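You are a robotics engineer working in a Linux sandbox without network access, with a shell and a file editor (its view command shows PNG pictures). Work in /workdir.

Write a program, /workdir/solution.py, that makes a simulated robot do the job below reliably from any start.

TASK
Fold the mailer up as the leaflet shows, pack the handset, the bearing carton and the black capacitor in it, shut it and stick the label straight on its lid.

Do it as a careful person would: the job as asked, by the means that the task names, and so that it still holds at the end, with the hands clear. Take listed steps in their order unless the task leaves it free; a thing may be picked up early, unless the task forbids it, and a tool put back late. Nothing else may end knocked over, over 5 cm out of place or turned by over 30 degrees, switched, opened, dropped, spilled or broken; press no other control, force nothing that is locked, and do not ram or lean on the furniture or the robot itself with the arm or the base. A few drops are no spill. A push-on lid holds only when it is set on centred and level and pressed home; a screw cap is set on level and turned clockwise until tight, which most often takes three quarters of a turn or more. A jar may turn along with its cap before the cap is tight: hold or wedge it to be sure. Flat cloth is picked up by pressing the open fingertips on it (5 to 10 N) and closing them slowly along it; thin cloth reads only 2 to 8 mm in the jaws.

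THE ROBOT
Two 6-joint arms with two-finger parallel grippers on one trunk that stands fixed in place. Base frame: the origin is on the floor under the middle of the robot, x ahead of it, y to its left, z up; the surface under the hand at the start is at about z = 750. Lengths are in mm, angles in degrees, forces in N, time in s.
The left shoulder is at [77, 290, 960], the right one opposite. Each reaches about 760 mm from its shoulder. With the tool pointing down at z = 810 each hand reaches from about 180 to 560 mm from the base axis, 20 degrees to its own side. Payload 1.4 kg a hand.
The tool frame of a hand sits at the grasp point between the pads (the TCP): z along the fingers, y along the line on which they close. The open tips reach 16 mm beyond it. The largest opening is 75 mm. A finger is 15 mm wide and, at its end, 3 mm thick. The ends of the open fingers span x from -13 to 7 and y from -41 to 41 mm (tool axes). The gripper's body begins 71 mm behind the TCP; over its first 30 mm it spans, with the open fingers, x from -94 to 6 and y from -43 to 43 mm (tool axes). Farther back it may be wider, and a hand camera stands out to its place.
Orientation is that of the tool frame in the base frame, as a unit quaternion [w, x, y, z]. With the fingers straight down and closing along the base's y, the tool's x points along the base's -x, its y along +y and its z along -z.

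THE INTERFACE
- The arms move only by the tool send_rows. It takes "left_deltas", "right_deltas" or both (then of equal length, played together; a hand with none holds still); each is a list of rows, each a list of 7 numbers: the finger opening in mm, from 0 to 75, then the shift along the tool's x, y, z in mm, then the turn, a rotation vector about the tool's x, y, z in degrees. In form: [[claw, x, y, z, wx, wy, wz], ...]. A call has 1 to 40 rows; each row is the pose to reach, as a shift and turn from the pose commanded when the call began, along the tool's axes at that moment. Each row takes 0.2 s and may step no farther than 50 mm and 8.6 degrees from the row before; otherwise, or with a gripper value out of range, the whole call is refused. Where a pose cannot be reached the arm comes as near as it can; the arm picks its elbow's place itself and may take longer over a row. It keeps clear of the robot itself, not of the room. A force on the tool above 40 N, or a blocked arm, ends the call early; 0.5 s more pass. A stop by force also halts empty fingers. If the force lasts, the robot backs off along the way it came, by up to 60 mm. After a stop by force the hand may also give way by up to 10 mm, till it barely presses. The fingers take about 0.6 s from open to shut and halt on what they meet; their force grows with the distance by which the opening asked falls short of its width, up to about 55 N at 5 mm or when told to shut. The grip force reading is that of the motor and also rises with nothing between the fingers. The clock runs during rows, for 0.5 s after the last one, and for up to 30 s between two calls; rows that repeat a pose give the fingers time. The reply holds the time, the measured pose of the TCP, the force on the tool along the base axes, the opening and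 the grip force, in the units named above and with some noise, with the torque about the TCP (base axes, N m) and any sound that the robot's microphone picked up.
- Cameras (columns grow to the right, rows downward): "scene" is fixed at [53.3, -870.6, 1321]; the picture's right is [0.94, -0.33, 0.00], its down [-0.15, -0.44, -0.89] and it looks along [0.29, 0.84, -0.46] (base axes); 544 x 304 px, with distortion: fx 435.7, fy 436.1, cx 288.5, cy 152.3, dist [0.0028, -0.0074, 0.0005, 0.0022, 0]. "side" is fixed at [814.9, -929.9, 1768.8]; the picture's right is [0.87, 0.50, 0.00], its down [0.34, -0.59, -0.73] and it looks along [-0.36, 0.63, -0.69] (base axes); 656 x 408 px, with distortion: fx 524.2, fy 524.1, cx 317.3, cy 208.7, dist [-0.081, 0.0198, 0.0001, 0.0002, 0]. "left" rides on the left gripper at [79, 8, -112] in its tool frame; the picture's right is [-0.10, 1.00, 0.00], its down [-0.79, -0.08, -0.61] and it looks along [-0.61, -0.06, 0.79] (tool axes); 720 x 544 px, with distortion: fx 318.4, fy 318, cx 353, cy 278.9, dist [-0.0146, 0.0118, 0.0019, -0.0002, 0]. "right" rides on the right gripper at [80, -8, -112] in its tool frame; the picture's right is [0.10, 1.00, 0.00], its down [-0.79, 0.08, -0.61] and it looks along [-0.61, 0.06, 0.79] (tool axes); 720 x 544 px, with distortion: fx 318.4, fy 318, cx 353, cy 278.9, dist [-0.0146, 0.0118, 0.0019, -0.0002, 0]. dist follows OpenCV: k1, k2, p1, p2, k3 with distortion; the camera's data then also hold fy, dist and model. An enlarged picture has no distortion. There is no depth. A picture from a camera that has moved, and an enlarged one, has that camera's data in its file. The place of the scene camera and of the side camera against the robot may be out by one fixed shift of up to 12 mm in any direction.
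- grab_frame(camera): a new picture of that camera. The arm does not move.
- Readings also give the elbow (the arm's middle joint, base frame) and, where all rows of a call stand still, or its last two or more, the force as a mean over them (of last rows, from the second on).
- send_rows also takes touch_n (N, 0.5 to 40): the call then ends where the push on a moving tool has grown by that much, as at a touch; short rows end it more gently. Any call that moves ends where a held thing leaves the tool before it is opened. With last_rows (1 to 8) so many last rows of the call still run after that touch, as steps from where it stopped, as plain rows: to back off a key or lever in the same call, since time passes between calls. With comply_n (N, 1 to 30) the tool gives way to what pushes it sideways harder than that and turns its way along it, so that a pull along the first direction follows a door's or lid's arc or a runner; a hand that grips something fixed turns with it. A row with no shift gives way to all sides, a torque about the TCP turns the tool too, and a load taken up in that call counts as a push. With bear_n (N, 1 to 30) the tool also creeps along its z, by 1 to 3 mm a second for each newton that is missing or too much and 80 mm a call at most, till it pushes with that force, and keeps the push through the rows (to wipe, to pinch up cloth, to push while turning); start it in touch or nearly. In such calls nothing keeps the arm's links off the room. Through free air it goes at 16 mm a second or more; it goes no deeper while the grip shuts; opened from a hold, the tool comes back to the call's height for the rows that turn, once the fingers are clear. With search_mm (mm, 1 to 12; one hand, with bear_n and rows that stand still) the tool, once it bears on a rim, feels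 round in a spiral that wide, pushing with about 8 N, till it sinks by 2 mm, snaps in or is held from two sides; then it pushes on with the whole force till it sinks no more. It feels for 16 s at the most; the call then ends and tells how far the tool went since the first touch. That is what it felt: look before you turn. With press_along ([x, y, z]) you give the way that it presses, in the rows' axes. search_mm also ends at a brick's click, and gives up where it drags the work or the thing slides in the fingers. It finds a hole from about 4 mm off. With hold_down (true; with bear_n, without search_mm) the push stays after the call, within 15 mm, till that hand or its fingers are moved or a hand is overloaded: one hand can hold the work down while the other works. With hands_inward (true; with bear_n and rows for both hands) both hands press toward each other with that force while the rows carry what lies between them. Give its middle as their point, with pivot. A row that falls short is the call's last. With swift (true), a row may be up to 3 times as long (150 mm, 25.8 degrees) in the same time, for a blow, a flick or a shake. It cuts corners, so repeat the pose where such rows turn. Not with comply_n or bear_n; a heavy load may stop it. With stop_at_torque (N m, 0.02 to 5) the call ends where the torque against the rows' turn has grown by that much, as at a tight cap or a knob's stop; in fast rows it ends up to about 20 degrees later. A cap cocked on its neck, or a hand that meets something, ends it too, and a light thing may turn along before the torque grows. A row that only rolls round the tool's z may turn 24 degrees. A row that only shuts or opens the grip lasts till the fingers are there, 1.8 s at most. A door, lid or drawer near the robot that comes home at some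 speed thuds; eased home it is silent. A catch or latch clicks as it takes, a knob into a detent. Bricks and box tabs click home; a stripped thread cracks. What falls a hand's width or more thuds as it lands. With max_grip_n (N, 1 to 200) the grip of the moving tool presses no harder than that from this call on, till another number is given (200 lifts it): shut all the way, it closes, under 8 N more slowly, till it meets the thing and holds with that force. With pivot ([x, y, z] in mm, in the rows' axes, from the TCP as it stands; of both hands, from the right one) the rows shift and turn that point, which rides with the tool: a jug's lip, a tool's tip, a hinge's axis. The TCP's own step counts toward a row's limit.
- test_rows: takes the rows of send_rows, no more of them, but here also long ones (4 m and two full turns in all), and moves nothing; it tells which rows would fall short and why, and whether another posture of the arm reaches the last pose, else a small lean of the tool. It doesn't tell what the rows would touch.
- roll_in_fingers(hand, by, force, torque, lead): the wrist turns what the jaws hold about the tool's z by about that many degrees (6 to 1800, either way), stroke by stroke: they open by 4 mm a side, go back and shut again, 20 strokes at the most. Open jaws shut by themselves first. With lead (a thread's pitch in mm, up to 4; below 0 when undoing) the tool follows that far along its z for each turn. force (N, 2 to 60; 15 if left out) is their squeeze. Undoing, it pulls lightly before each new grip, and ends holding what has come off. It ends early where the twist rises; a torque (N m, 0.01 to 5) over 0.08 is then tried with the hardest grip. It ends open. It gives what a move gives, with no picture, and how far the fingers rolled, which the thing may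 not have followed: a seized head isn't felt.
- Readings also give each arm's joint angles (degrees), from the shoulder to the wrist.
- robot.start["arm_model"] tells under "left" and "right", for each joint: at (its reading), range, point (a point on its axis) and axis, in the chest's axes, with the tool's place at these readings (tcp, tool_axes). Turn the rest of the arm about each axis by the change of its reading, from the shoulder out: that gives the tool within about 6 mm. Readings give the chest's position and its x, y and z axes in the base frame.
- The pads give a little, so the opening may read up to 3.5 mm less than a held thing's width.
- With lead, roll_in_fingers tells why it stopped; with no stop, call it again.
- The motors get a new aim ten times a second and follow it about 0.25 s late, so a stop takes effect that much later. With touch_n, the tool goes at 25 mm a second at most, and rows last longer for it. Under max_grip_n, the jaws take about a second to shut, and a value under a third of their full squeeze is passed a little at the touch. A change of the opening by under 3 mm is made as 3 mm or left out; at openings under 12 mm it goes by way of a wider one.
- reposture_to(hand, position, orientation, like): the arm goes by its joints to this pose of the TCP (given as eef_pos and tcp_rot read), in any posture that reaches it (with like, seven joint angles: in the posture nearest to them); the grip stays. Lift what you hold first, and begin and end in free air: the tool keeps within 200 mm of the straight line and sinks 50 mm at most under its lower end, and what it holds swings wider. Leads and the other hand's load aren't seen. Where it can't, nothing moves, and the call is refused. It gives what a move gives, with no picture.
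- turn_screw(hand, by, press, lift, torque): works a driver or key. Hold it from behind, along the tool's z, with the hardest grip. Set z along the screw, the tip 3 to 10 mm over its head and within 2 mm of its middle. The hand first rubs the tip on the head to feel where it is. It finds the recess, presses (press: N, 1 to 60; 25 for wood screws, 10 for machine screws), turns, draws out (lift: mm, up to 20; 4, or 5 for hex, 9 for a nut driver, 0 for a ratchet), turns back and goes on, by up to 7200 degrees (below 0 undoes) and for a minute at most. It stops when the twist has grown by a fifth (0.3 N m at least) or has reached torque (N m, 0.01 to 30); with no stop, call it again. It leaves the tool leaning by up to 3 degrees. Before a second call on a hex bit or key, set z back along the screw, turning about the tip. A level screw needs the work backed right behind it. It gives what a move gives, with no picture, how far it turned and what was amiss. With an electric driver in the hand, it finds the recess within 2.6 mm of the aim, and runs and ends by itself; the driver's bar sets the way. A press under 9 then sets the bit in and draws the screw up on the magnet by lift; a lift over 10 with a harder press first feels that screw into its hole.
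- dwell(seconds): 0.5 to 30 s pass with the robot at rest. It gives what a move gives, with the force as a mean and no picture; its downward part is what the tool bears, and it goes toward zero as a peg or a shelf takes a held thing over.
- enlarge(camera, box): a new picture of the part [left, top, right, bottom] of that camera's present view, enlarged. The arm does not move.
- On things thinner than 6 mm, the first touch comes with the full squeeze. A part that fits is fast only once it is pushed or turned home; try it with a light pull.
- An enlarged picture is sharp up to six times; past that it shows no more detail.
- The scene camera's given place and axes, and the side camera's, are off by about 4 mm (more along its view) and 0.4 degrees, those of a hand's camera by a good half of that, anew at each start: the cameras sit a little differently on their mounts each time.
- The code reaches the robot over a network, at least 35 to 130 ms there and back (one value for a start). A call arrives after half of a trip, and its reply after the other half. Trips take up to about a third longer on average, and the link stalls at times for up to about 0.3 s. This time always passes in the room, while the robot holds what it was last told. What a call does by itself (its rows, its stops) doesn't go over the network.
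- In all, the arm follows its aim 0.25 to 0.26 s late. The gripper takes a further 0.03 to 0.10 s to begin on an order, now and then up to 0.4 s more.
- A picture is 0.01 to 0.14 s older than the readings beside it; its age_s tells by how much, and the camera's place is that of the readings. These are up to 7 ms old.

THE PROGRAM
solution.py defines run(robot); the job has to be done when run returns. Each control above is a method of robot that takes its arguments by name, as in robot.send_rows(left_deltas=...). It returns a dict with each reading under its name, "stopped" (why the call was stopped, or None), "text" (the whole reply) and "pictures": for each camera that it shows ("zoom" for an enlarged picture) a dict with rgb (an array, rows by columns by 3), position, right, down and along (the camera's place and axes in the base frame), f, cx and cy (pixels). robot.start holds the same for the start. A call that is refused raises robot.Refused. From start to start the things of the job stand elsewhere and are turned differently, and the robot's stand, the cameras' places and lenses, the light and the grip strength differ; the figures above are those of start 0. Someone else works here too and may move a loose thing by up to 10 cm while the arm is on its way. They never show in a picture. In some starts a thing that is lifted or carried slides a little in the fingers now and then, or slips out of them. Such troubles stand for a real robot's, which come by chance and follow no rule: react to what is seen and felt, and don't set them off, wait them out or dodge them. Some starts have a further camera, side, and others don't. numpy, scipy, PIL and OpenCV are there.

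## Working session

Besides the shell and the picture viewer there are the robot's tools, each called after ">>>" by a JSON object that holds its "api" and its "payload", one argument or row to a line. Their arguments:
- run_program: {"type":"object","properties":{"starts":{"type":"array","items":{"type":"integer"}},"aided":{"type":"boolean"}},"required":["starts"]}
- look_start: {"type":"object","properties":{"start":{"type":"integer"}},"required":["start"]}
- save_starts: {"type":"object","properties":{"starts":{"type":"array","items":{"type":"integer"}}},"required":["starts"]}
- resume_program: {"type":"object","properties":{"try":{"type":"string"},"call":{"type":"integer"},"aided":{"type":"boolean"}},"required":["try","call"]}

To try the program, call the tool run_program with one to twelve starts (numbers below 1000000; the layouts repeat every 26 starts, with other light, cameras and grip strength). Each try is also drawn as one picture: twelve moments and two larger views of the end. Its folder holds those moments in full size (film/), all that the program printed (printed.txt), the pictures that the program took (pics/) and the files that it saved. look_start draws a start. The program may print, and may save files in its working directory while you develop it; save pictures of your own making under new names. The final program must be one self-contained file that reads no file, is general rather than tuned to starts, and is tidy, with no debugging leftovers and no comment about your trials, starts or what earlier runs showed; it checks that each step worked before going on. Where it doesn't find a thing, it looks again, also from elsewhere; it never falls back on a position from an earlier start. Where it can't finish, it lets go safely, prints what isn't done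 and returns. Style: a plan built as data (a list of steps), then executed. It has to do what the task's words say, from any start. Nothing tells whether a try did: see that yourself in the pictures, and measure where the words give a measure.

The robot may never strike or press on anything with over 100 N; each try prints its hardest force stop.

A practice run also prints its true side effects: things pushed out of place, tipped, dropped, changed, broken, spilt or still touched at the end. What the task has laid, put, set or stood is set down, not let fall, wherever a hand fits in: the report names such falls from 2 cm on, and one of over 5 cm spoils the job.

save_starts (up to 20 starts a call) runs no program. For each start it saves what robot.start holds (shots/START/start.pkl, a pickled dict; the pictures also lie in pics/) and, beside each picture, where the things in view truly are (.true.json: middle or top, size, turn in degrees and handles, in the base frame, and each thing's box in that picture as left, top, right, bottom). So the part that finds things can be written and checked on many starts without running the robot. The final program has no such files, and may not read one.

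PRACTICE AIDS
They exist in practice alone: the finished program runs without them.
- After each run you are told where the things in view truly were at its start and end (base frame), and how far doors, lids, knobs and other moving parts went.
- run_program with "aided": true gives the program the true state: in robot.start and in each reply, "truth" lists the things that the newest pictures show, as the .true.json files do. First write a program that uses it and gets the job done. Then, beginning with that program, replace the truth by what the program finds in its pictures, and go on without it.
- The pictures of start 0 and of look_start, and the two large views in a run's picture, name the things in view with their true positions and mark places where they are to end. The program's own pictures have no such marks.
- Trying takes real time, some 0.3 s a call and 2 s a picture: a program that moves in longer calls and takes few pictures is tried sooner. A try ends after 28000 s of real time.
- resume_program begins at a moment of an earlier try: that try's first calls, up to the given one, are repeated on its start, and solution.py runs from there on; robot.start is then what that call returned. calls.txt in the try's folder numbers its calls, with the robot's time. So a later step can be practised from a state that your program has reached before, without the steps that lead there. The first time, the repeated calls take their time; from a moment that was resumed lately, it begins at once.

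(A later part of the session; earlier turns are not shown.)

```bash
cd /workdir && cat sol/40_vision.py sol/60_survey.py
```

```text
# ---------------------------------------------------------------------------- pictures

BOARD_TINT = np.array([-0.29, 0.07])    # log(red / green), log(green / blue)
MAP_X, MAP_Y = (60, 900), (-620, 620)


def camera_pose(picture):
    axes = np.array([picture['right'], picture['down'], picture['along']]).T
    return pose(picture['position'], Rotation.from_matrix(axes).as_matrix())


class View:
    """A picture, its camera, and which pixels show card, board, white, blue and black."""

    def __init__(self, picture, camera=None, doubt=(1.0, 0.2)):
        self.camera = camera_pose(picture) if camera is None else camera
        self.doubt = doubt
        self.focal = np.array([picture['f'], picture.get('fy', picture['f'])])
        self.centre = np.array([picture['cx'], picture['cy']])
        self.lens = picture.get('dist', np.zeros(5))
        self.rgb = cv2.GaussianBlur(picture['rgb'].astype(np.float32), (0, 0), 0.7)
        self.size = np.array(self.rgb.shape[1::-1])
        self.clear = np.ones(self.rgb.shape[:2], np.uint8)
        logs = np.log(self.rgb + 4)
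        tint = logs[..., :2] - logs[..., 1:]
        bright = self.rgb[..., 1]
        green = (tint[..., 0] < -0.18) & (abs(tint[..., 1] - BOARD_TINT[1]) < 0.17) & (bright > 50)
        level = 108.0
        if green.mean() > 0.02:
            tint -= np.median(tint[green], axis=0) - BOARD_TINT
            level = np.median(bright[green])
        a, b = tint[..., 0], tint[..., 1]
        self.card = (a + b > 0.22) & (a > 0) & (bright > 0.4 * level)
        self.board = (a < -0.15) & (abs(b - BOARD_TINT[1]) < 0.2) & (bright > 0.35 * level)
        self.white = (abs(a) < 0.13) & (abs(a + b) < 0.2) & (bright > 1.35 * level)
        self.blue = b < -0.2
        self.thing = ~self.board & ~self.card
        self.dark = (bright < 0.8 * level) & self.thing & ~self.blue

    def project(self, points):
        """Pixels of points in the base frame; far off the picture for what is out of sight."""
        local = apply(inv(self.camera), points)
        x, y = (local[..., :2] / np.maximum(local[..., 2:], 5)).clip(-2, 2).T
        k1, k2, p1, p2 = self.lens[:4]
        r2 = x * x + y * y
        radial = 1 + k1 * r2 + k2 * r2 * r2
        bent = np.array([x * radial + 2 * p1 * x * y + p2 * (r2 + 2 * x * x),
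                         y * radial + p1 * (r2 + 2 * y * y) + 2 * p2 * x * y]).T
        return bent * self.focal + self.centre

    def sample(self, image, pixels):
        return map_coordinates(image, [pixels[..., 1], pixels[..., 0]], order=1, output=np.float32)

    def sees(self, points):
        return self.sample(self.clear, self.project(points)) > 0.99

    def hide(self, solids):
        """Leave out what these convex solids cover."""
        for solid in solids:
            if apply(inv(self.camera), solid)[:, 2].min() > 12:
                hull = cv2.convexHull(self.project(solid).round().astype(np.int32))
                cv2.fillConvexPoly(self.clear, hull, 0)
                cv2.polylines(self.clear, [hull], True, 0, 5)

    def plan(self, image, z, step):
        """An image laid onto a level plane; rows run along x and columns along y."""
        xs, ys = np.arange(*MAP_X, step), np.arange(*MAP_Y, step)
        grid = np.stack([*np.meshgrid(xs, ys, indexing='ij'), np.full((len(xs), len(ys)), z)], -1)
        pixels = self.project(grid.reshape(-1, 3)).reshape(len(xs), len(ys), 2).astype(np.float32)
        return cv2.remap(image.astype(np.float32) * self.clear, pixels, None, cv2.INTER_LINEAR)


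def find_blank(views, yaws, step=5):
    """The rough place of the flat blank, from matching its shape to what looks like card."""
    evidence = sum(v.plan(v.card * 1.0 - v.board, BOARD_Z, step) for v in views).clip(-1, 1)
    half = 330 // step
    best = (-np.inf, None)
    for yaw in yaws:
        shape = np.zeros((2 * half + 1, 2 * half + 1), np.uint8)
        for outline in OUTLINES.values():
            cells = (outline @ rz(yaw).T)[:, 1::-1] / step + half
            cv2.fillPoly(shape, [cells.round().astype(np.int32)], 1)
        template = 2.0 * shape - cv2.dilate(shape, np.ones((9, 9)))
        scores = cv2.filter2D(evidence, -1, template.astype(np.float32), borderType=cv2.BORDER_CONSTANT) / shape.sum()
        i, j = np.unravel_index(scores.argmax(), scores.shape)
        if scores[i, j] > best[0]:
            best = (scores[i, j], lying(MAP_X[0] + i * step, MAP_Y[0] + j * step, yaw))
    return best[1] if best[0] > 0.2 else None


def expected_edges(view, mailer):
    """The mailer's edges that a view should show: points, pixels, outward normals, panel, card behind."""
    eye = view.camera[:3, 3]
    points, beyond, panels = [], [], []
    for k, (name, T) in enumerate(mailer.poses.items()):
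        local, outward = panel_edges(name)
        facing = unit(apply(inv(T), eye) - local.mean(0))[2]
        if abs(facing) > 0.1:
            local = local + UP * np.sign(facing) * CARD / 2
            points.append(apply(T, local))
            beyond.append(apply(T, local + 3.5 * outward))
            panels.append(np.full(len(local), k))
    points, beyond, panels = np.vstack(points), np.vstack(beyond), np.concatenate(panels)
    keep = view.sees(points)
    points, beyond, panels = points[keep], beyond[keep], panels[keep]
    index = np.arange(len(points))
    faces = np.array([T[:3, 2] for T in mailer.poses.values()])
    shares = mailer.hits(eye, points)
    shares[panels, index] = np.inf
    behind = mailer.hits(eye, beyond)
    backed = np.isfinite(behind.min(0))
    alike = abs((faces[behind.argmin(0)] * faces[panels]).sum(1)) > 0.9
    keep = (shares.min(0) > 0.992) & ~(backed & alike)
    pixels = view.project(points)
    along = view.project(points + np.cross(beyond - points, faces[panels]) / 3.5) - pixels
    normals = along[:, ::-1] * (1, -1) / (np.linalg.norm(along, axis=1)[:, None] + 1e-9)
    normals *= np.sign(((view.project(beyond) - pixels) * normals).sum(1))[:, None]
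    return [part[keep] for part in (points, pixels, normals, panels, backed)]


def edge_strengths(view, pixels, normals, backed, offsets):
    """How much each spot along each normal looks like the edge of a panel."""
    spots = pixels[:, None] + offsets[None, :, None] * normals[:, None]
    ahead = normals[:, None] * 0.75
    jump = [view.sample(view.rgb[..., c], spots + ahead) - view.sample(view.rgb[..., c], spots - ahead) for c in range(3)]
    inner = view.sample(view.card, spots - 4 * ahead) > 0.5
    outer = view.sample(view.card, spots + 4 * ahead) > 0.5
    clear = view.sample(view.clear, spots + 4 * ahead) > 0.99
    return np.linalg.norm(jump, axis=0) * (inner & clear & (outer == backed[:, None]))


def fit_mailer(views, mailer, floor_doubt, angle_doubt, radii=(12, 8, 5, 3, 3)):
    """Fit the mailer and the cameras to the edges in the views.

    floor_doubt is (shift x, y, z, turn x, y, z); angle_doubt names the creases that may have moved.
    Returns the mailer, what doubt is left for each of those creases, and the share of edges found.
    """
    names = list(angle_doubt)
    doubt = np.r_[floor_doubt, [angle_doubt[n] for n in names], np.repeat([v.doubt for v in views], 3, axis=1).ravel()]
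    moves = np.array([[n in lineage(panel) for n in names] for panel in PANELS], float)
    total = np.zeros(len(doubt))
    for radius in radii:
        rows, misses, weights = [], [], []
        for k, view in enumerate(views):
            points, pixels, normals, panels, backed = expected_edges(view, mailer)
            offsets = np.arange(-radius, radius + 0.1, 0.5)
            strength = edge_strengths(view, pixels, normals, backed, offsets)
            peak = (np.minimum(strength, 40 + 0.2 * strength) * (1 - 0.4 * (offsets / radius) ** 2)).argmax(1)
            peak = peak.clip(1, len(offsets) - 2)
            before, top, after = (strength[np.arange(len(peak)), peak + d] for d in (-1, 0, 1))
            misses.append(offsets[peak] + (0.25 * (before - after) / np.minimum(before - 2 * top + after, -1e-3)).clip(-0.5, 0.5))
            weights.append((top > 9) * np.where(backed, 0.5, 1.0))
            pull = np.array([((view.project(points + d) - pixels) * normals).sum(1) for d in np.eye(3)]).T
            twist = lambda centre: np.radians(np.cross(points - centre, pull))
            row = np.zeros((len(points), len(doubt)))
            row[:, :6] = np.c_[pull, twist(mailer.floor[:3, 3])]
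            for i, name in enumerate(names):
                centre, axis = mailer.hinge(name)
                row[:, 6 + i] = twist(centre) @ axis * moves[panels, i]
            first = 6 + len(names) + 6 * k
            row[:, first:first + 6] = -np.c_[pull, twist(view.camera[:3, 3])]
            rows.append(row)
        rows, misses, weights = np.vstack(rows), np.concatenate(misses), np.concatenate(weights)
        step = np.zeros(len(doubt))
        for scale in np.geomspace(radius, radius / 5, 6):
            weighted = rows.T * weights / (1 + ((rows @ step - misses) / scale) ** 2) / max(1, radius / 4) ** 2
            certainty = weighted @ rows + np.diag(doubt ** -2.0)
            step = np.linalg.solve(certainty, weighted @ misses - total / doubt ** 2)
        total += step
        mailer = mailer.moved(pose(step[:3]) @ about(mailer.floor[:3, 3], turn(step[3:6])))
        mailer = mailer.folded({n: mailer.angles[n] + d for n, d in zip(names, step[6:])})
        for view, d in zip(views, step[6 + len(names):].reshape(-1, 6)):
            view.camera = pose(d[:3]) @ about(view.camera[:3, 3], turn(d[3:])) @ view.camera
    found = (weights > 0) & (abs(rows @ step - misses) < 1.5)
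    left = np.sqrt(np.diag(np.linalg.inv(certainty)))[6:]
    return mailer, dict(zip(names, left)), found.sum() / max(len(found), 100)


def silhouette_score(view, mailer, step=4):
    """Pixels of card less pixels of other things that the mailer would cover."""
    cover = np.zeros(view.clear[::step, ::step].shape, np.uint8)
    pixels = view.project(np.vstack([apply(T, OUTLINES[name]) for name, T in mailer.poses.items()]))
    ends = np.cumsum([len(outline) for outline in OUTLINES.values()])
    for polygon in np.split((pixels * 8 / step).astype(np.int32), ends[:-1]):
        cv2.fillPoly(cover, [polygon], 1, shift=3)
    card, clear = view.card[::step, ::step], view.clear[::step, ::step]
    size = (np.linalg.norm(view.camera[:3, 3] - mailer.floor[:3, 3]) / view.focal[0]) ** 2
    return size * np.sum((2.0 * card - 1)[(cover & clear) > 0])


def track_mailer(views, mailer, floor_doubt, angle_doubt):
    """Fit the mailer roughly by its silhouette and then finely by its edges."""
    names = list(angle_doubt)
    doubt = np.r_[floor_doubt, [angle_doubt[n] for n in names]]
    loose = np.flatnonzero(doubt > 1)

    def changed(values):
        step = np.zeros(len(doubt))
        step[loose] = values
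        moved = mailer.moved(pose(step[:3]) @ about(mailer.floor[:3, 3], turn(step[3:6])))
        return moved.folded({n: mailer.angles[n] + d for n, d in zip(names, step[6:])})

    def score(values):
        guess = changed(values)
        return sum(silhouette_score(view, guess) for view in views) - 2 * np.sum((values / doubt[loose]) ** 2)

    rough = changed(climb(score, np.zeros(len(loose)), doubt[loose], 3)[0])
    return fit_mailer(views, rough, floor_doubt, angle_doubt)


def fingertip_shift(views, arm):
    """How far the camera sits from its nominal mount, by where it shows the open fingertips."""
    view = views[0]
    brightest = np.max([v.rgb[..., 1] for v in views], axis=0)
    tips = np.array([(5, -arm.width / 2 - 1.9, 16), (5, arm.width / 2 + 1.9, 16)])
    expect = lambda shift: view.project(apply(view.camera @ inv(pose(shift) @ arm.mount), tips))
    seen = []
    for u, v in expect(np.zeros(3)).round().astype(int):
        window = brightest[v - 25:v + 25, u - 25:u + 25]
        ground = np.median(window[:8])
        dark = ((ground - window) / (ground - 40)).clip(0, 1)
        dark[dark < 0.25] = 0
        widths = dark.sum(1)
        row = np.argmax(widths > 2.5)
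        if ground < 130 or row == 0:
            return None
        below = dark[row + 1:row + 4].sum(0)
        seen.append((u - 25 + below @ np.arange(50) / below.sum(),
                     v - 25 + row - (widths[row] - 2.5) / (widths[row] - widths[row - 1])))
    fit = least_squares(lambda shift: (expect(shift) - seen).ravel(), np.zeros(3))
    return fit.x if abs(fit.fun).max() < 1.2 and abs(fit.x).max() < 9 else None


ARM_DOUBT = np.array([1, 1, 1, 3, 3, 3, 10, 10, 10, 0.7, 0.7, 2.5, 2.5, 2.5, 0.25, 0.25, 0.25])


def calibrate(arms, sightings, shifts, blank):
    """Fit the arms' errors and the blank's place to where the hand cameras saw themselves."""
    sightings = [(arms[hand], q, sag(hand, q), seen) for hand, q, seen in sightings]

    def misfit(x):
        floor = lying(*x[:3])
        out = [x[3:] / np.tile(ARM_DOUBT, 2)]
        for arm, errors in zip(arms.values(), x[3:].reshape(2, -1)):
            arm.errors = errors
            if shifts.get(arm.hand) is not None:
                out.append((errors[11:14] - shifts[arm.hand]) / 0.4)
        for arm, q, bend, seen in sightings:
            e = arm.errors
            camera = arm.foot() @ forward(arm.hand, q + e[:6] + bend) @ pose(e[11:14]) @ arm.mount
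            off = inv(camera @ pose(rotation=turn(e[14:]))) @ floor @ seen
            out += [off[:3, 3] / 0.8, np.degrees((off - off.T)[[2, 0, 1], [1, 2, 0]]) / 2 / 0.15]
        return np.concatenate(out)

    start = np.r_[blank[:2, 3], yaw_of(blank), arms['left'].errors, arms['right'].errors]
    x = least_squares(misfit, start, loss='soft_l1', f_scale=2, max_nfev=25).x
    return lying(*x[:3]), np.median(abs(misfit(x)[34:]))


ITEMS = {'handset': ((88, 36, 17), 'white'), 'bearing carton': ((44, 44, 17), 'blue'),
         'black capacitor': ((55, 30, 18), 'dark')}
LABEL, LABEL_Z = 100.0, BOARD_Z + 75
FEEDER = ((-27, 93), (-59, 59), (-75, -0.5))    # as seen from the label's middle
BOARD_DEPTH = 440


def solid_of(size, T):
    """The corners of a block that stands on this pose."""
    return apply(T, corners((-size[0] / 2, size[0] / 2), (-size[1] / 2, size[1] / 2), (0, size[2])))


def match_block(views, colour, size, T):
    """How well the outline of a block parts its colour from the rest, from 0 to 1."""
    scores = []
    for view in views:
        hull = cv2.convexHull(view.project(solid_of(size, T)).astype(np.float32))[:, 0]
        sides = np.roll(hull, -1, 0) - hull
        lengths = np.linalg.norm(sides, axis=1) + 1e-6
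        outward = sides[:, ::-1] * (1, -1) / lengths[:, None]
        spots = hull[:, None, None] + np.linspace(0.1, 0.9, 9)[:, None, None] * sides[:, None, None]
        across = np.array([0.7, 1.5, 3, 5])[:, None] * outward[:, None, None]
        image = getattr(view, colour)
        clear = view.sample(view.clear, spots + across) * view.sample(view.clear, spots - across)
        contrast = (view.sample(image, spots - across) - view.sample(image, spots + across)) * clear
        scores.append([(contrast.mean((1, 2)) @ lengths) / lengths.sum(), (clear.mean((1, 2)) @ lengths) / lengths.sum()])
    contrast, seen = np.sum(scores, axis=0)
    return contrast / max(seen, 0.8)


def find_block(views, colour, size, z, allowed, step=2):
    """The pose of a block of one colour that stands at height z, and how well it matches."""
    outline = 'thing' if size[2] else colour
    seen = np.maximum(sum(v.plan(v.clear, z + 0.7 * size[2], step) for v in views), 1)
    shape, tone = (sum(v.plan(getattr(v, kind), z + 0.7 * size[2], step) for v in views) / seen for kind in (outline, colour))
    mask = cv2.morphologyEx((shape > 0.6).astype(np.uint8), cv2.MORPH_OPEN, np.ones((2, 2)))
    best = (None, 0.0)
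    for image in (mask, cv2.morphologyEx((tone > 0.4).astype(np.uint8), cv2.MORPH_CLOSE, np.ones((5, 5)))):
        for contour in cv2.findContours(image, cv2.RETR_EXTERNAL, cv2.CHAIN_APPROX_SIMPLE)[0]:
            (column, row), _, _ = cv2.minAreaRect(contour)
            x, y = MAP_X[0] + row * step, MAP_Y[0] + column * step
            if not (0.4 < cv2.contourArea(contour) * step ** 2 / (size[0] * size[1]) < 2.5 and allowed(x, y)):
                continue
            if tone[cv2.drawContours(np.zeros_like(image), [contour], 0, 1, -1) > 0].mean() > 0.3:
                place = lambda p: pose((p[0], p[1], z), rz(p[2]))
                score = lambda p: match_block(views, outline, size, place(p))
                found, value = climb(score, max(((x, y, yaw) for yaw in range(-90, 90, 10)), key=score), (4, 4, 6), 5)
                if value > best[1]:
                    best = (place(found), value)
    return best


def find_board_edge(views, y):
    """The x of the board's near edge around y."""
    found = []
    for view in views:
        board, clear = view.plan(view.board, BOARD_Z, 1.5), view.plan(view.clear & ~view.card, BOARD_Z, 1.5)
        columns = slice(int((y - 300 - MAP_Y[0]) / 1.5), int((y + 300 - MAP_Y[0]) / 1.5))
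        board, clear = board[:, columns], clear[:, columns]
        rise = cv2.filter2D(board, -1, np.r_[-np.ones(6), 0, np.ones(6)][:, None]) / 6
        rise *= cv2.erode(clear, np.ones((13, 1))) > 0.99
        rise *= np.cumsum(board, axis=0) < 8
        found += [row for row, value in zip(rise.argmax(0), rise.max(0)) if value > 0.8]
    return MAP_X[0] + 1.5 * (np.median(found) + 0.5) if len(found) > 40 else None
# ---------------------------------------------------------------------------- getting to know the place

STATIONS = 7


def park(cell, hand):
    """Take a hand out of the way, to its own side."""
    s = SIGN[hand]
    cell.travel(hand, at((330, 400 * s, 950), aim(0, 10, 0)))


def find_mailer(cell):
    """Find the flat blank roughly, in the first pictures or else from above the board."""
    views = [View(picture) for picture in cell.robot.start['pictures'].values()]
    cell.mailer = Mailer(lying(450, 0, 0))
    for hand in (*HANDS, None):
        floor = find_blank(views, range(-180, 180, 4))
        if floor is not None:
            cell.mailer = Mailer(floor)
            return
        if hand:
            cell.travel(hand, cell.vantage(hand, np.array([450, 150 * SIGN[hand], BOARD_Z]), 330))
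            views = [cell.view(hand)]
    raise Trouble('the blank is not to be seen')


def calibration_poses(cell, hand):
    """Poses that show the blank from as many different postures as can be."""
    arm, points = cell.arms[hand], cell.obstacles(hand)
    random = np.random.default_rng(1)
    options = []
    for _ in range(3000):
        R = aim(random.uniform(-180, 180), random.uniform(0, 50), random.uniform(-180, 180))
        target = cell.mailer.point('floor', *random.uniform((-20, -70), (130, 70)))
        q = arm.readings_for(at(target - random.uniform(270, 340) * R @ SIGHT, R, arm.mount[:3, 3]))
        if (R @ SIGHT)[2] < -0.72 and joint_margin(q) > 8 and cell.room(hand, q, points) > 25:
            options.append(q)
            if len(options) == 90:
                break
    chosen = [arm.goal]
    while options and len(chosen) <= STATIONS:
        novelty = [min(np.linalg.norm((q - p) * (1, 1, 1, 1, 1, 0.5)) for p in chosen) for q in options]
        chosen.append(options.pop(np.argmax(novelty)))
    return [arm.tool(q) for q in sorted(chosen[1:], key=lambda q: q[5])]


def calibrate_arms(cell):
    """Learn each arm's errors from how its camera sees the flat blank."""
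    sightings, shifts = [], {}
    for hand in ('right', 'left'):
        park(cell, hand)
    for hand, arm in cell.arms.items():
        views = []
        for T in calibration_poses(cell, hand):
            cell.travel(hand, T, 75)
            view = cell.view(hand)
            view.doubt = (25, 5)
            views.append(view)
            floor = find_blank([view], cell.mailer.yaw() + np.arange(-12, 13, 3))
            if floor is not None:
                seen, _, share = fit_mailer([view], Mailer(floor), np.full(6, 1e-3), {}, (30, 20, 12, 8, 5, 3, 3))
                if share > 0.6:
                    sightings.append((hand, arm.joints, inv(seen.floor) @ view.camera))
        if sum(sighting[0] == hand for sighting in sightings) < 4:
            raise Trouble(f'the {hand} camera sees too little of the blank')
        shifts[hand] = fingertip_shift(views, arm)
        park(cell, hand)
    floor, misfit = calibrate(cell.arms, sightings, shifts, cell.mailer.floor)
    if misfit > 1.5:
        raise Trouble('the pictures of the blank do not agree')
    cell.mailer = Mailer(floor)
    for camera in cell.fixed:
        view = cell.view(camera)
        given, view.doubt = view.camera, (14, 0.6)
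        if fit_mailer([view], cell.mailer, np.full(6, 1e-3), {}, (45, 30, 20, 12, 8, 5, 3, 3))[2] > 0.6:
            cell.corrections[camera] = view.camera @ inv(given)


def views_from_above(cell, hand, spots):
    """One more picture each time, from above the next spot."""
    views = []
    for x, y in spots:
        with suppress(Trouble):
            cell.travel(hand, cell.vantage(hand, np.array([x, y, BOARD_Z]), 310, heading=0, lean=15))
            views.append(cell.view(hand))
            yield views


def on_board(cell):
    return lambda x, y: cell.edge - 10 < x < cell.edge + BOARD_DEPTH


def spot_item(cell, name, views, allowed, z=BOARD_Z):
    size, colour = ITEMS[name]
    T, match = find_block(views, colour, size, z, allowed)
    if match > 0.4:
        cell.items[name] = T
    return match > 0.4


def find_items(cell):
    """Find the board's near edge and the three items."""
    x, y = cell.mailer.point('back', 83, 0)[:2]
    for views in views_from_above(cell, 'left', np.add((x, y), [(-120, 300), (-20, 380), (-20, 200), (-150, 450), (-150, 100)])):
        cell.edge = cell.edge or find_board_edge(views, y + 150)
        if cell.edge and len(views) > 1 and all([spot_item(cell, name, views, on_board(cell)) for name in ITEMS]):
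            return park(cell, 'left')
    raise Trouble('not all items are to be seen')


def spot_label(cell, views):
    label, match = find_block(views, 'white', (LABEL, LABEL, 0), LABEL_Z, on_board(cell))
    if match > 0.4:
        cell.label = pose(label[:3, 3], rz(wrap(yaw_of(label), 90)))
    return match > 0.4


def find_label(cell):
    x, y = cell.mailer.point('back', 83, 0)[:2]
    for views in views_from_above(cell, 'right', np.add((x, y), [(-60, -320), (-130, -250), (-100, -420), (0, -200)])):
        if len(views) > 1 and spot_label(cell, views):
            cell.unseen = np.zeros((0, 3))
            return park(cell, 'right')
    raise Trouble('the label is not to be seen')


def survey(cell):
    find_items(cell)
    find_label(cell)
```

```bash
cd /workdir && cat sol/50_cell.py
```

```text
# ---------------------------------------------------------------------------- moving and looking

SHELF = block_cloud((120, 172), (-430, 430), (812, 858), 16)
MAST = np.array([30.0, 0.0])
SIGHT = unit((-0.35, 0, 0.94))      # the hand camera's clear line of sight, in the tool frame
FLAT_ON_BOARD = (8, 8, 0.3, 0.2, 0.2, 3)


class Cell:
    """The robot, and what it knows of the things before it."""

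    def __init__(self, robot):
        self.robot = robot
        self.arms = {hand: Arm(hand) for hand in HANDS}
        self.mailer = None
        self.items = {}
        self.label = None
        self.edge = None
        self.unseen = block_cloud((200, 700), (-600, 500), (LABEL_Z, LABEL_Z), 25)
        self.fixed = {name: picture for name, picture in robot.start['pictures'].items() if name not in HANDS}
        self.corrections = {}
        self.clicks = 0
        self.note(robot.start)
        for hand, arm in self.arms.items():
            arm.command, arm.goal = read_pose(robot.start, hand), arm.joints
            arm.mount = inv(arm.command) @ camera_pose(robot.start['pictures'][hand])

    def note(self, reply):
        self.clicks += str(reply.get('heard')).count('click')
        for hand, arm in self.arms.items():
            if hand + '_eef_pos' in reply:
                arm.joints = inverse(hand, read_pose(reply, hand))
                arm.width = reply[hand + '_gripper_width']
                arm.force = np.array(reply[hand + '_ft_force'])
        return reply

    # -- room

    def obstacles(self, hand, mailer=None, without=()):
        """Points on everything that this hand must keep clear of."""
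        clouds = [(mailer or self.mailer).cloud(without), self.unseen]
        if 'other hand' not in without:
            clouds.append(self.arms[OTHER[hand]].cloud())
        for name, T in self.items.items():
            if name not in without:
                length, width, height = ITEMS[name][0]
                clouds.append(apply(T, block_cloud((-length / 2, length / 2), (-width / 2, width / 2), (0, height), 9)))
        if self.label is not None:
            clouds.append(apply(self.label, block_cloud(*FEEDER, 12)))
            if 'label' not in without:
                clouds.append(apply(self.label, block_cloud((-50, 50), (-50, 50), (0, 0), 10)))
        return np.vstack(clouds)

    def room(self, hand, q, points, opening=None, touching=False):
        """How far a hand is from the points, the board and the robot's stand, up to 30 mm.

        A hand that is to touch something is granted the more, the nearer to its fingertips.
        """
        arm = self.arms[hand]
        frames, shape = arm.frames(q), arm.shape(opening)
        reach = (arm.opening if opening is None else opening) / 2

        def grant(local):
            away = np.linalg.norm(np.c_[local[:, 0] - TIP[0], abs(local[:, 1]) - reach, local[:, 2] - TIP[2]], axis=1)
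            return (14 - 0.3 * away).clip(0, None) if touching else 0

        def distance(tool, cloud):
            local = apply(inv(tool), cloud)
            local = local[((local > shape.bounds[0]) & (local < shape.bounds[1])).all(1)]
            return (shape.distances(local) + grant(local)).min(initial=30)

        vertices = apply(frames[-1], shape.vertices)
        spheres = link_spheres(frames)
        high = points[points[:, 2] > spheres[:, 2].min() - 70]
        rooms = [distance(frames[-1], points),
                 (vertices[:, 2] - BOARD_Z + grant(shape.vertices)).min(),
                 np.linalg.norm(high[:, None] - spheres, axis=2).min(initial=70) - 40]
        if vertices[:, 0].min() < 215:
            rooms += [distance(frames[-1], SHELF), distance(forward(hand, q), SHELF),
                      np.linalg.norm(vertices[:, :2] - MAST, axis=1).min() - 70,
                      np.linalg.norm(spheres[:, :2] - MAST, axis=1).min() - 110]
        if self.edge is not None:
            rooms.append((self.edge + BOARD_DEPTH + 0.4 * (vertices[:, 2] - BOARD_Z) - vertices[:, 0]).min())
        return min(rooms)

    def cost(self, hand, T, points, opening, apart):
        """What speaks against a working pose: little room, little reach, and a wrist near the other one."""
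        arm, other = self.arms[hand], self.arms[OTHER[hand]]
        q = arm.readings_for(T)
        margin = joint_margin(q)
        room = self.room(hand, q, points, opening, touching=True) if margin > 3 else 0
        if room <= 3:
            return np.inf
        between = np.linalg.norm(apply(T, WRIST) - apply(other.target(), WRIST)) if apart else np.inf
        return max(0, 16 - room) ** 2 / 6 + max(0, 14 - margin) ** 2 / 10 + max(0, 220 - between) ** 2 / 400 + SIGN[hand] * T[1, 2]

    def refusal(self, hand, poses, forces):
        """The number of the first of these poses that the robot would not go to, or None."""
        arm = self.arms[hand]
        path = [arm.readings_for(T) + arm.lead_for(T, force) for T, force in zip(poses, forces)]
        path = [*np.linspace(arm.goal, path[0], 6)[1:-1], *path]
        rows = [arm.row_to(forward(hand, within_range(q)), arm.opening) for q in path]
        short = re.search(r'short: row ([\d, ]+)', self.robot.test_rows(**{hand + '_deltas': rows})['text'])
        numbers = [int(n) - 5 for n in short[1].split(',')] if short else []
        return min((n for n in numbers if n >= 0), default=None)

    def choose(self, hand, options, place, scenes, opening=0, change=None, penalties=0.0, forces=None):
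        """The tool poses, one for each scene of obstacles, that leave most room and reach.

        place(option, k) gives an option's pose in scene k, or None. The same option serves throughout,
        unless change gives the costs of going from one to another. With the forces that the
        fingertips will push with, the robot is asked whether it can do so beside the other arm.
        """
        if change is None:
            change = np.where(np.eye(len(options)), 0, np.inf)
        costs = np.array(np.broadcast_to(penalties, (len(scenes), len(options))), float)
        poses = {}
        for _ in range(25):
            total, choices = np.zeros(len(options)), []
            for k, (points, jaws) in enumerate(zip(scenes, np.broadcast_to(opening, len(scenes)))):
                choices.append((total[:, None] + change).argmin(0))
                total = (total[:, None] + change).min(0)
                for i in np.flatnonzero(np.isfinite(total + costs[k])):
                    if (k, i) not in poses:
                        T = poses[k, i] = place(options[i], k)
                        costs[k, i] += np.inf if T is None else self.cost(hand, T, points, jaws, forces is not None)
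                total += costs[k]
            if not np.isfinite(total.min()):
                break
            picks = [total.argmin()]
            for choice in choices[:0:-1]:
                picks.insert(0, choice[picks[0]])
            chosen = [poses[pick] for pick in enumerate(picks)]
            refused = None if forces is None else self.refusal(hand, chosen, np.broadcast_to(forces, (len(scenes), 3)))
            if refused is None:
                return chosen
            for (k, i), T in poses.items():
                if k == refused and T is not None and np.linalg.norm(apply(T, WRIST) - apply(chosen[k], WRIST)) < 30:
                    costs[k, i] = np.inf
        raise Trouble(f'the {hand} hand has no room for its work')

    def route(self, hand, goal, points, wanted=12):
        """A path of joint readings from where the arm was sent last to a goal, round the obstacles."""
        arm = self.arms[hand]
        start = arm.goal
        room = lambda q: self.room(hand, q, points)
        ends = [(apply(arm.tool(q), TIP), min(wanted, room(q) - 1)) for q in (start, goal)]

        def free(a, b):
            count = int(max(abs(b - a) * (1, 1, 0.8, 0.6, 0.4, 0.25)) / 1.2) + 1
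            for k in sorted(range(1, count + 1), key=lambda k: -(k & -k)):
                q = a + (b - a) * k / count
                tip = apply(arm.tool(q), TIP)
                if room(q) < min([wanted] + [least + 0.1 * np.linalg.norm(tip - end) for end, least in ends]):
                    return False
            return True

        if free(start, goal):
            return [goal]
        random = np.random.default_rng(0)
        trees = [[[start]], [[goal]]]
        for attempt in range(500):
            grown, facing = trees[attempt % 2], trees[1 - attempt % 2]
            branch = grown[random.integers(len(grown)) if attempt > 20 else 0]
            T = arm.tool(branch[-1])
            outward = unit(UP - T[:3, 2] + (0, 0.4 * SIGN[hand], 0))
            shift = outward * random.uniform(20, 110) + random.normal(0, 15 + attempt / 8, 3)
            q = arm.readings_for(pose(shift) @ T @ pose(rotation=turn(random.normal(0, 4 + attempt / 20, 3))))
            if joint_margin(q) > 3 and free(branch[-1], q):
                grown.append(branch + [q])
                for far in sorted(facing, key=lambda path: len(path) * 20 + abs(path[-1] - q).sum())[:3]:
                    if free(q, far[-1]):
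                        path = grown[-1] + far[::-1]
                        return (path[::-1] if attempt % 2 else path)[1:]
        raise Trouble(f'the {hand} hand finds no way to {np.round(arm.tool(goal)[:3, 3])}')

    # -- motion

    def commands_for(self, hand, path, speed):
        """The poses to command along a path of (joint readings, lead), and the time at each."""
        arm = self.arms[hand]
        poses = [arm.command]
        for point in path:
            length, angle = gap(forward(hand, arm.goal), forward(hand, point[0]))
            for q, lead in np.linspace((arm.goal, arm.lead), point, int(max(length / 12, angle / 3)) + 2)[1:]:
                arm.heading = np.where(abs(q - arm.goal) > 0.05, np.sign(q - arm.goal), arm.heading)
                arm.goal, arm.lead = q, lead
                poses.append(forward(hand, within_range(q + lead + 0.7 * FRICTION * arm.heading)))
        gaps = np.array([gap(a, b) for a, b in zip(poses, poses[1:])])
        return poses, np.r_[0, np.cumsum(np.maximum(gaps[:, 0] / speed, gaps[:, 1] / min(speed / 2, 40)) + 1e-6)]

    def drive(self, paths, speed=60, wait=0, opening=None, **options):
        """Send hands together along paths of joint readings, at a speed in mm/s; the jaws go evenly to an opening."""
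        commands = {hand: self.commands_for(hand, path, speed) for hand, path in paths.items()}
        strides = np.ones(int(np.ceil(max(clock[-1] for _, clock in commands.values()) / 0.2)) + (speed > 80))
        strides[[0, -1]] = 0.5 if speed > 80 else 1
        progress = np.r_[np.cumsum(strides) / strides.sum(), np.ones(round(wait / 0.2))]
        rows, jaws, count = {}, {}, len(progress)
        for hand, (poses, clock) in commands.items():
            places = np.interp(progress * clock[-1], clock, np.arange(len(poses)))
            rows[hand] = [blend(poses[k], poses[k + 1], p - k) for p in places for k in [min(int(p), len(poses) - 2)]]
            arm = self.arms[hand]
            jaws[hand] = np.interp(progress, (0, 1), (arm.opening, arm.opening if opening is None else opening))
            arm.opening = jaws[hand][-1]
        for first in range(0, count, 40):
            deltas = {}
            for hand, poses in rows.items():
                deltas[hand + '_deltas'] = list(map(self.arms[hand].row_to, poses, jaws[hand]))[first:first + 40]
            verdict = self.robot.test_rows(**deltas)['text']
            if 'every row' not in verdict:
                for hand in rows:
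                    arm = self.arms[hand]
                    arm.goal = inverse(hand, arm.command) - arm.lead
                raise Trouble('a move is out of reach: ' + verdict[:300])
            reply = self.note(self.robot.send_rows(**deltas, **options))
            for hand, poses in rows.items():
                self.arms[hand].command = poses[first:first + 40][-1]
            if reply['stopped']:
                for hand, arm in self.arms.items():
                    arm.command, arm.goal, arm.lead = read_pose(reply, hand), arm.joints, np.zeros(6)
                raise (Slip if 'held thing' in reply['stopped'] else Trouble)(reply['stopped'])
        return reply

    def path_through(self, hand, poses, forces=None):
        """Straight lines through true poses; the command leads by what makes the fingertips push with the forces."""
        arm = self.arms[hand]
        path, last, lead = [], arm.target(), arm.lead
        for k, T in enumerate(poses):
            before = lead
            if forces is not None:
                lead = arm.lead_for(T, np.broadcast_to(forces, (len(poses), 3))[k])
            length, angle = gap(last, T)
            shares = np.linspace(0, 1, int(max(length / 15, angle / 5)) + 2)[1:]
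            path += [(arm.readings_for(blend(last, T, share)), before + share * (lead - before)) for share in shares]
            last = T
        return path

    def glide(self, hand, poses, forces=None, speed=60, wait=0, **options):
        return self.drive({hand: self.path_through(hand, poses, forces)}, speed, wait, **options)

    def wait(self, seconds):
        self.note(self.robot.dwell(seconds=seconds))

    def miss(self, hand):
        """From where the fingertips are to where they were sent."""
        arm = self.arms[hand]
        return apply(arm.target(), TIP) - arm.tip()

    def settle(self, hand, within=1.0, tries=2):
        """Command beyond the goal by what the soft joints fall short."""
        arm = self.arms[hand]
        for _ in range(tries):
            if np.linalg.norm(self.miss(hand)) < within:
                break
            self.drive({hand: [(arm.goal, arm.lead + arm.goal - arm.joints)]})

    def push_force(self, hand, direction):
        """The force along a direction that it takes to make up what the fingertips fall short."""
        torques = joint_torques(hand, self.arms[hand].goal, direction)
        return self.miss(hand) @ direction / (1000 * (torques ** 2 / STIFFNESS).sum())

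    def grip(self, hand, opening, force=200, wait=0.6):
        arm = self.arms[hand]
        arm.opening = opening
        self.drive({hand: [(arm.goal, arm.lead)]}, wait=wait, max_grip_n=force)
        return arm.width

    def travel(self, hand, T, opening=None, speed=200, without=()):
        """Go through free air to a pose; the fingers take their opening on the way."""
        arm = self.arms[hand]
        final = arm.opening if opening is None else opening
        arm.opening = max(arm.opening, final)
        try:
            path = self.route(hand, arm.readings_for(T), self.obstacles(hand, without=without))
        finally:
            arm.opening = final
        self.drive({hand: [(q, np.zeros(6)) for q in path]}, speed)

    # -- sight

    def view(self, camera):
        """A new picture with the arms left out of it; a fixed camera is enlarged on the mailer."""
        if camera in HANDS:
            picture = self.note(self.robot.grab_frame(camera=camera))['pictures'][camera]
            view = View(picture, self.arms[camera].camera())
        else:
            whole = View(self.fixed[camera])
            pixels = whole.project(self.mailer.cloud())
            half = whole.size * min(0.5, ((np.ptp(pixels, axis=0) / 2 + 22) / whole.size).max())
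            middle = ((pixels.min(0) + pixels.max(0)) / 2).clip(half, whole.size - half)
            box = [float(v) for v in (*(middle - half), *(middle + half))]
            picture = self.note(self.robot.enlarge(camera=camera, box=box))['pictures']['zoom']
            view = View(picture, self.corrections.get(camera, np.eye(4)) @ camera_pose(picture), (1.0, 0.08))
        for hand, arm in self.arms.items():
            frames = arm.frames(arm.joints)
            view.hide([apply(frames[-1], part) for part in arm.shape(arm.width).parts])
            if hand != camera:
                joints = [F[:3, 3] for F in frames[:5]]
                ball = corners((-36, 36), (-36, 36), (-36, 36))
                view.hide([np.vstack([ball + a, ball + b]) for a, b in zip(joints[1:], joints[2:])])
        return view

    def vantage(self, hand, target, distance=260, heading=None, lean=20, mailer=None):
        """The nearest pose from which a hand's camera looks at a target, leaning about so."""
        arm = self.arms[hand]
        points = self.obstacles(hand, mailer)
        wish = aim(-40 * SIGN[hand] if heading is None else heading, lean, 0)[:, 2]
        options = []
        for h, l, s in product(range(-180, 180, 30), (0, 15, 30, 45, 60), range(-180, 180, 30)):
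            R = aim(h, l, s)
            off = np.degrees(np.arccos(min(1, R @ SIGHT @ wish)))
            if off < 35 and (l or not h):
                for far in (distance, distance + 50):
                    q = arm.readings_for(at(target - far * R @ SIGHT, R, arm.mount[:3, 3]))
                    options.append((2 * off + 0.4 * (far - distance) + 0.5 * abs(q - arm.goal).max(), q))
        for _, q in sorted(options, key=lambda option: option[0]):
            if joint_margin(q) > 4 and self.room(hand, q, points) > 22:
                return arm.tool(q)
        raise Trouble(f'the {hand} hand cannot look at {np.round(target)}')

    def look(self, cameras, angle_doubt=None, floor_doubt=FLAT_ON_BOARD):
        """Measure the mailer anew; angle_doubt names the creases that may have moved."""
        views = [self.view(camera) for camera in (*cameras, *self.corrections)]
        self.mailer, left, share = track_mailer(views, self.mailer, floor_doubt, angle_doubt or {})
        if share < 0.4:
            raise Trouble('the mailer is not where it should be')
        return left
```

```bash
cd /workdir && cat sol/70_skills.py sol/82_pack.py sol/90_plan.py
```

```text
# ---------------------------------------------------------------------------- what a hand can do

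FINGER_ENDS = corners((-7.6, 5), (-3, 3), (16,))
PINCH_FORCE = 25
PIN_FORCE = 16
SWEEP_LEANS = (15, 30, 45, 57)
CREASE_STIFFNESS = {'front': 5.6, 'back': 5.6, 'lid': 5.2, 'tuck': 4.0, 'wing': 3.0, 'ear': 0.7}    # N mm per degree


def leaning(cell, leans, step=30):
    """All ways to hold the tool at these leans, square to the mailer."""
    return [aim(cell.mailer.yaw() + heading, lean, spin) for lean in leans for heading in (range(0, 360, step) if lean else (0,))
            for spin in range(0, 360, step)]


def swivel_costs(rotations, most=35):
    rotations = np.array(rotations)
    apart = np.degrees(np.arccos(((np.einsum('aij,bij->ab', rotations, rotations) - 1) / 2).clip(-1, 1)))
    return np.where(apart <= most, 0.2 * apart, np.inf)


def standing(point, rotation, normal=UP):
    """The pose in which the shut fingertips just touch a surface at a point."""
    T = at(point, rotation)
    return pose(-normal * ((apply(T, FINGER_ENDS) - point) @ normal).min()) @ T


def backed(T, distance):
    return T @ pose((0, 0, -distance))


def raised(T, height):
    return pose(height * UP) @ T


def swept_by(cell, hand, poses, opening=0):
    """Points on a hand in all of these poses."""
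    arm = cell.arms[hand]
    return thinned(np.vstack([arm.cloud(arm.readings_for(T), opening) for T in poses]))


def watch(cell, hand):
    """Stand back to the hand's own side, its camera on the mailer."""
    target = cell.mailer.point('floor', 10, 30 * SIGN[hand], 30)
    cell.travel(hand, cell.vantage(hand, target, 310, heading=cell.mailer.yaw() - 60 * SIGN[hand], lean=42))


def come_down(cell, hand, T, force, height=25):
    """Set the shut fingertips down at a pose and press with a force."""
    cell.travel(hand, raised(T, height), 0)
    cell.glide(hand, [raised(T, 4)])
    cell.settle(hand, 2, 1)
    cell.glide(hand, [T, T], [ZERO, -force * UP], 40, wait=0.2)
    if cell.miss(hand)[2] > 6:
        raise Trouble(f'the {hand} hand finds nothing to press on')


def lift_off(cell, hand, height=25):
    T = cell.arms[hand].target()
    cell.glide(hand, [T, raised(T, height)], ZERO, 70)


def pin_pose(cell, hand, points, states=(), leans=(0, 15, 30, 42), toward=UP, without=(), beside=np.zeros((0, 3))):
    """How to press on one of these points, clear of the states to come; the hand would lie toward a direction."""
    later = thinned(np.vstack([beside] + [cell.obstacles(hand, state, without) for state in (cell.mailer, *states)]))
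    options = list(product(points, leaning(cell, leans, 15)))
    place = lambda option, k: raised(standing(*option), 25 * k)
    penalties = np.array([10 * (1 + R[:, 2] @ unit(toward)) for _, R in options])
    penalties += np.repeat(range(len(points)), len(options) // len(points))
    return cell.choose(hand, options, place, [later, cell.obstacles(hand, without=without)], penalties=penalties)[0]


def pinch_poses(cell, hand, panel, spot, states, headings, bends=None, flips=(1, -1), opening=0, without=()):
    """How to hold a panel by its faces at a spot in each state; the jaws may turn it to any of the bends.

    With an opening, two poses come first: before and around the panel as it is now.
    """
    options = list(product(headings, flips, bends or [cell.mailer.angles[panel]]))
    grips = [pose((*spot, 0), rz(heading) @ [[0, 0, 1], [flip, 0, 0], [0, flip, 0]]) for heading, flip, _ in options]
    first = 2 * (opening > 0)
    states = [states[0]] * first + list(states)
    scenes = [cell.obstacles(hand, state, without + (panel,) * (k >= first)) for k, state in enumerate(states)]
    place = lambda i, k: backed(states[k].folded({panel: options[i][2]}).poses[panel] @ grips[i], 45 * (k < first - 1))
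    change = [[0.2 * abs(a[2] - b[2]) if a[:2] == b[:2] and abs(a[2] - b[2]) < 21 else np.inf for a in options] for b in options]
    return cell.choose(hand, range(len(options)), place, scenes, [opening] * first + [5] * (len(states) - first),
                       np.array(change), np.array([abs(bend - cell.mailer.angles[panel]) / 20 for _, _, bend in options]))


def pinch(cell, hand, grip, opening=30):
    cell.travel(hand, backed(grip, 45), opening)
    cell.glide(hand, [grip])
    cell.settle(hand, 2, 1)
    cell.grip(hand, 0, PINCH_FORCE, 1.2)


def holding(cell, hand, panel, measured=False):
    """Gives, for a state of the mailer, the pose of the hand that holds this panel."""
    arm = cell.arms[hand]
    grip = inv(cell.mailer.poses[panel]) @ (arm.tool() if measured else arm.target())
    return lambda state: state.poses[panel] @ grip


def let_go(cell, hand, opening=30, distance=45):
    cell.grip(hand, opening)
    cell.glide(hand, [backed(cell.arms[hand].target(), distance)], ZERO, 90)


def push_through(cell, hand, poses, forces, corrections=2, speed=60):
    """Follow poses against the expected forces, then mend the last force till the last pose is reached."""
    cell.glide(hand, poses, forces, speed)
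    force, direction = np.linalg.norm(forces[-1]), unit(forces[-1])
    for _ in range(corrections):
        force = float(np.clip(force + cell.push_force(hand, direction), 0, 22))
        cell.glide(hand, poses[-1:], force * direction, speed)
    return force


def insist(cell, hand, T, force, speed, **options):
    """Go on to a pose though what is between the fingers gives way."""
    for _ in range(5):
        with suppress(Slip):
            return cell.glide(hand, [T], force, speed, **options)
    raise Trouble(f'the {hand} hand does not get on')


def sprung_back(angle):
    """Where a crease comes to rest after it was held at an angle."""
    return max(0.0, 0.7 * (angle - 24))


def overfold(angle):
    return angle / 0.7 + 24


@lru_cache(maxsize=None)
def finger_cloud():
    """Points along the edges of the shut fingers."""
    edges = [(x, s * thick, 16 - height) for height, width, thick in FINGER for x in (5, 5 - width) for s in (1, -1)]
    return np.vstack([spaced(a, b, 4) for a, b in zip(edges, edges[4:])])


def behind(mailer, panel, spot, rotation):
    """The shut fingers, their tips under a spot, just touching a panel's outer face; and the tips' gap."""
    frame = mailer.poses[panel]
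    T = at(mailer.point(panel, *spot), rotation)
    fingers = apply(inv(frame) @ T, finger_cloud())
    depth = fingers[inside(PANELS[panel][3], fingers), 2].max()
    return pose(-(depth + CARD / 2) * frame[:3, 2]) @ T, depth


def sweep_poses(cell, hand, panel, spot, states, leans=SWEEP_LEANS, standoff=8, without=(), forces=None, ending=None):
    """How to come in behind a panel and push it through the states: two poses of approach, then one for each."""
    rotations = leaning(cell, leans)
    states = [states[0], states[0], *states]
    scenes = [cell.obstacles(hand, state, without + (panel,) * (k > 1)) for k, state in enumerate(states)]
    touches = [[behind(state, panel, spot, R) for R in rotations] for state in states[2:]]
    touches = touches[:1] * 2 + touches
    depths = np.array([[depth for _, depth in row] for row in touches])

    def place(i, k):
        T = touches[k][i][0]
        return T if k > 1 else backed(pose(-standoff * states[k].poses[panel][:3, 2]) @ T, 40 * (k == 0))

    penalties = np.where(depths < 32, depths / 2, np.inf)
    if ending is not None:
        penalties[-1] += swivel_costs([ending, *rotations])[0, 1:]
    poses = cell.choose(hand, range(len(rotations)), place, scenes, change=swivel_costs(rotations), penalties=penalties,
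                        forces=None if forces is None else [ZERO, ZERO, *forces])
    return [backed(poses[1], 40), *poses[1:]]


def stages(mailer, crease, end, step=20):
    """The states on the way to a crease's angle."""
    return [mailer.folded({crease: angle}) for angle in spaced(mailer.angles[crease], end, step)]


def crease_moment(crease, angle, rest):
    """The moment in N mm that holds a crease at an angle, if it would rest at another."""
    return CREASE_STIFFNESS[crease.split()[-1]] * (angle - max(rest, sprung_back(angle)))


def push_forces(states, panel, spot):
    """The forces with which a fingertip pushes a panel; it lifts as little as its friction allows."""
    _, point, axis, _ = PANELS[panel]
    lever = np.linalg.norm(np.cross((*spot, 0) - point, axis))
    forces = []
    for state in states:
        normal = state.poses[panel][:3, 2]
        way = unit(normal * (1, 1, 0.4 if normal[2] > 0 else 1))
        forces.append(way / (way @ normal) * crease_moment(panel, state.angles[panel], states[0].angles[panel]) / lever)
    return np.array(forces)


def sweep(cell, hand, panel, spot, end, rest, hold=4, yielding=None):
    """Push a panel over to an angle, hold it there and let it spring back to about its rest.

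    yielding gives the angles to which other creases give way in the second half of the push.
    """
    start = cell.mailer.angles
    states = [state.folded({crease: np.interp(state.angles[panel], (60, 130), (start[crease], angle))
                            for crease, angle in (yielding or {}).items()}) for state in stages(cell.mailer, panel, end)]
    forces = push_forces(states, panel, spot)
    poses = sweep_poses(cell, hand, panel, spot, states, forces=forces)
    cell.travel(hand, poses[0], 0)
    cell.glide(hand, poses[1:3])
    f = push_through(cell, hand, poses[3:], forces[1:])
    cell.mailer = states[-1]
    snap(cell, 'force %.1f of %.1f' % (f, np.linalg.norm(forces[-1])), ('scene', 'side', OTHER[hand])); tipinfo(cell, 'left'); tipinfo(cell, 'right')
    cell.wait(hold)
    back = [T for T, state in zip(poses[1:], [cell.mailer.folded({panel: states[0].angles[panel] - 12}), *states])
            if state.angles[panel] > rest - 38][::-1]
    cell.glide(hand, back[1:] + [backed(back[-1], 40)], ZERO, 90)
    cell.mailer = cell.mailer.folded({panel: rest})
# ---------------------------------------------------------------------------- packing

PLACES = {'handset': pose((5, 1, 1)), 'black capacitor': pose((-5, 43, 3), rx(9)), 'bearing carton': pose((-4, -45, 1), rz(90))}
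ITEM_GRIP = 11
OVER_WALL = 85


def plan_transfer(cell, name, places):
    """The left hand's poses above and at an item, and above and at one of the places."""
    (length, width, _), _ = ITEMS[name]
    turns = [pose(rotation=rz(angle)) for angle in range(0, 360, 90 if length == width else 180)]
    grips = list(product(range(-30, 41, 6), (0, -length / 6, length / 6)))
    options = [(cell.items[name] @ turn_ @ grip, place @ pose(rotation=rz(flip)) @ grip)
               for lean, shift in grips for grip in [standing((shift, 0, 4), aim(0, lean, 0))]
               for turn_, place, flip in product(turns, places, (0, 180))]
    penalties = np.repeat([abs(lean) / 20 + abs(shift) / 8 for lean, shift in grips], len(options) // len(grips))
    place = lambda option, k: raised(option[k // 2], OVER_WALL * (1 - k % 2))
    return cell.choose('left', options, place, [cell.obstacles('left', without=(name,))] * 4,
                       [width + 30, width + 30, width, width + 4], penalties=penalties)


def around(point, radius):
    return lambda x, y: np.hypot(x - point[0], y - point[1]) < radius


def find_again(cell, name):
    """Look for an item from where the hand is, and else from above its surroundings."""
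    last = cell.items[name][:2, 3]
    if not spot_item(cell, name, [cell.view('left')], around(last, 40)):
        spots = last + [(0, 0), (60, 80), (0, -100), (-60, 100), (100, 0)]
        if not any(spot_item(cell, name, views, on_board(cell)) for views in views_from_above(cell, 'left', spots)):
            raise Trouble(f'the {name} is not to be seen')
    return np.linalg.norm(cell.items[name][:2, 3] - last)


def pack(cell, name):
    """Set an item down in its place in the box."""
    arm, size, place = cell.arms['left'], ITEMS[name][0], cell.mailer.floor @ PLACES[name]
    poses = plan_transfer(cell, name, [place])
    for _ in range(4):
        cell.travel('left', poses[0], size[1] + 26)
        moved = find_again(cell, name)
        poses = plan_transfer(cell, name, [place])
        if moved < 12 and gap(arm.target(), poses[0])[1] < 20:
            break
    cell.travel('left', raised(poses[1], 30))
    cell.glide('left', [raised(poses[1], 3)])
    cell.settle('left')
    cell.glide('left', [poses[1]])
    if abs(cell.grip('left', 0, ITEM_GRIP, 1.6) - size[1] + 1) > 4:
        raise Trouble(f'the {name} is not in the fingers')
    snap(cell, 'gripped', ('left',)); tipinfo(cell, 'left')
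    arm.carries(solid_of(size, cell.items.pop(name)))
    cell.glide('left', [poses[0]], ZERO, 100)
    cell.travel('left', poses[2], speed=140)
    cell.settle('left', 2, 1)
    cell.glide('left', [raised(poses[3], 24)])
    cell.settle('left')
    cell.glide('left', [raised(poses[3], -3)], speed=30, wait=0.2)
    snap(cell, 'set down', ('left',)); tipinfo(cell, 'left')
    arm.load, cell.items[name] = (), place
    cell.grip('left', size[1] + 6)
    cell.glide('left', [poses[2]], ZERO, 90)
    cell.travel('left', cell.vantage('left', place[:3, 3], 260, heading=cell.mailer.yaw(), lean=10))
    ok = spot_item(cell, name, [cell.view('left')], around(place[:3, 3], 40), place[2, 3])
    print('   seen', ok, apply(inv(cell.mailer.floor), cell.items[name][:3, 3]))
# ---------------------------------------------------------------------------- the plan

PLAN = [
    ('find the blank', find_mailer),
    ('calibrate the arms', calibrate_arms),
    ('find the items and the label', survey),
    ('slide the blank to the edge', slide_to_edge),
    ('tip the blank', tip_blank),
    ('take the wing', take_wing),
    ('bend the front wall', bend_front_wall),
    ('carry the blank', carry_blank),
    ('bend the back wall', bend_back_wall),
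    ('raise the back wall', raise_back_wall),
    ('raise the front wall', raise_front_wall),
    ('hold the box', hold_box, 'right'),
    ('fold the left back ear in', fold_ear, 'left', 'back'),
    ('fold the left front ear in', fold_ear, 'left', 'front'),
    ('square the back wall', square_back_wall, 'left'),
    ('roll the left wall in', roll_side, 'left'),
    ('let go of the box', release_box, 'right'),
    ('hold the box', hold_box, 'left'),
    ('shift the box', shift_box),
    ('fold the right back ear in', fold_ear, 'right', 'back'),
    ('fold the right front ear in', fold_ear, 'right', 'front'),
    ('roll the right wall in', roll_side, 'right'),
    ('let go of the box', release_box, 'left'),
    ('clear the way', park, 'right'),
    *((f'pack the {name}', pack, name) for name in PLACES),
]
```

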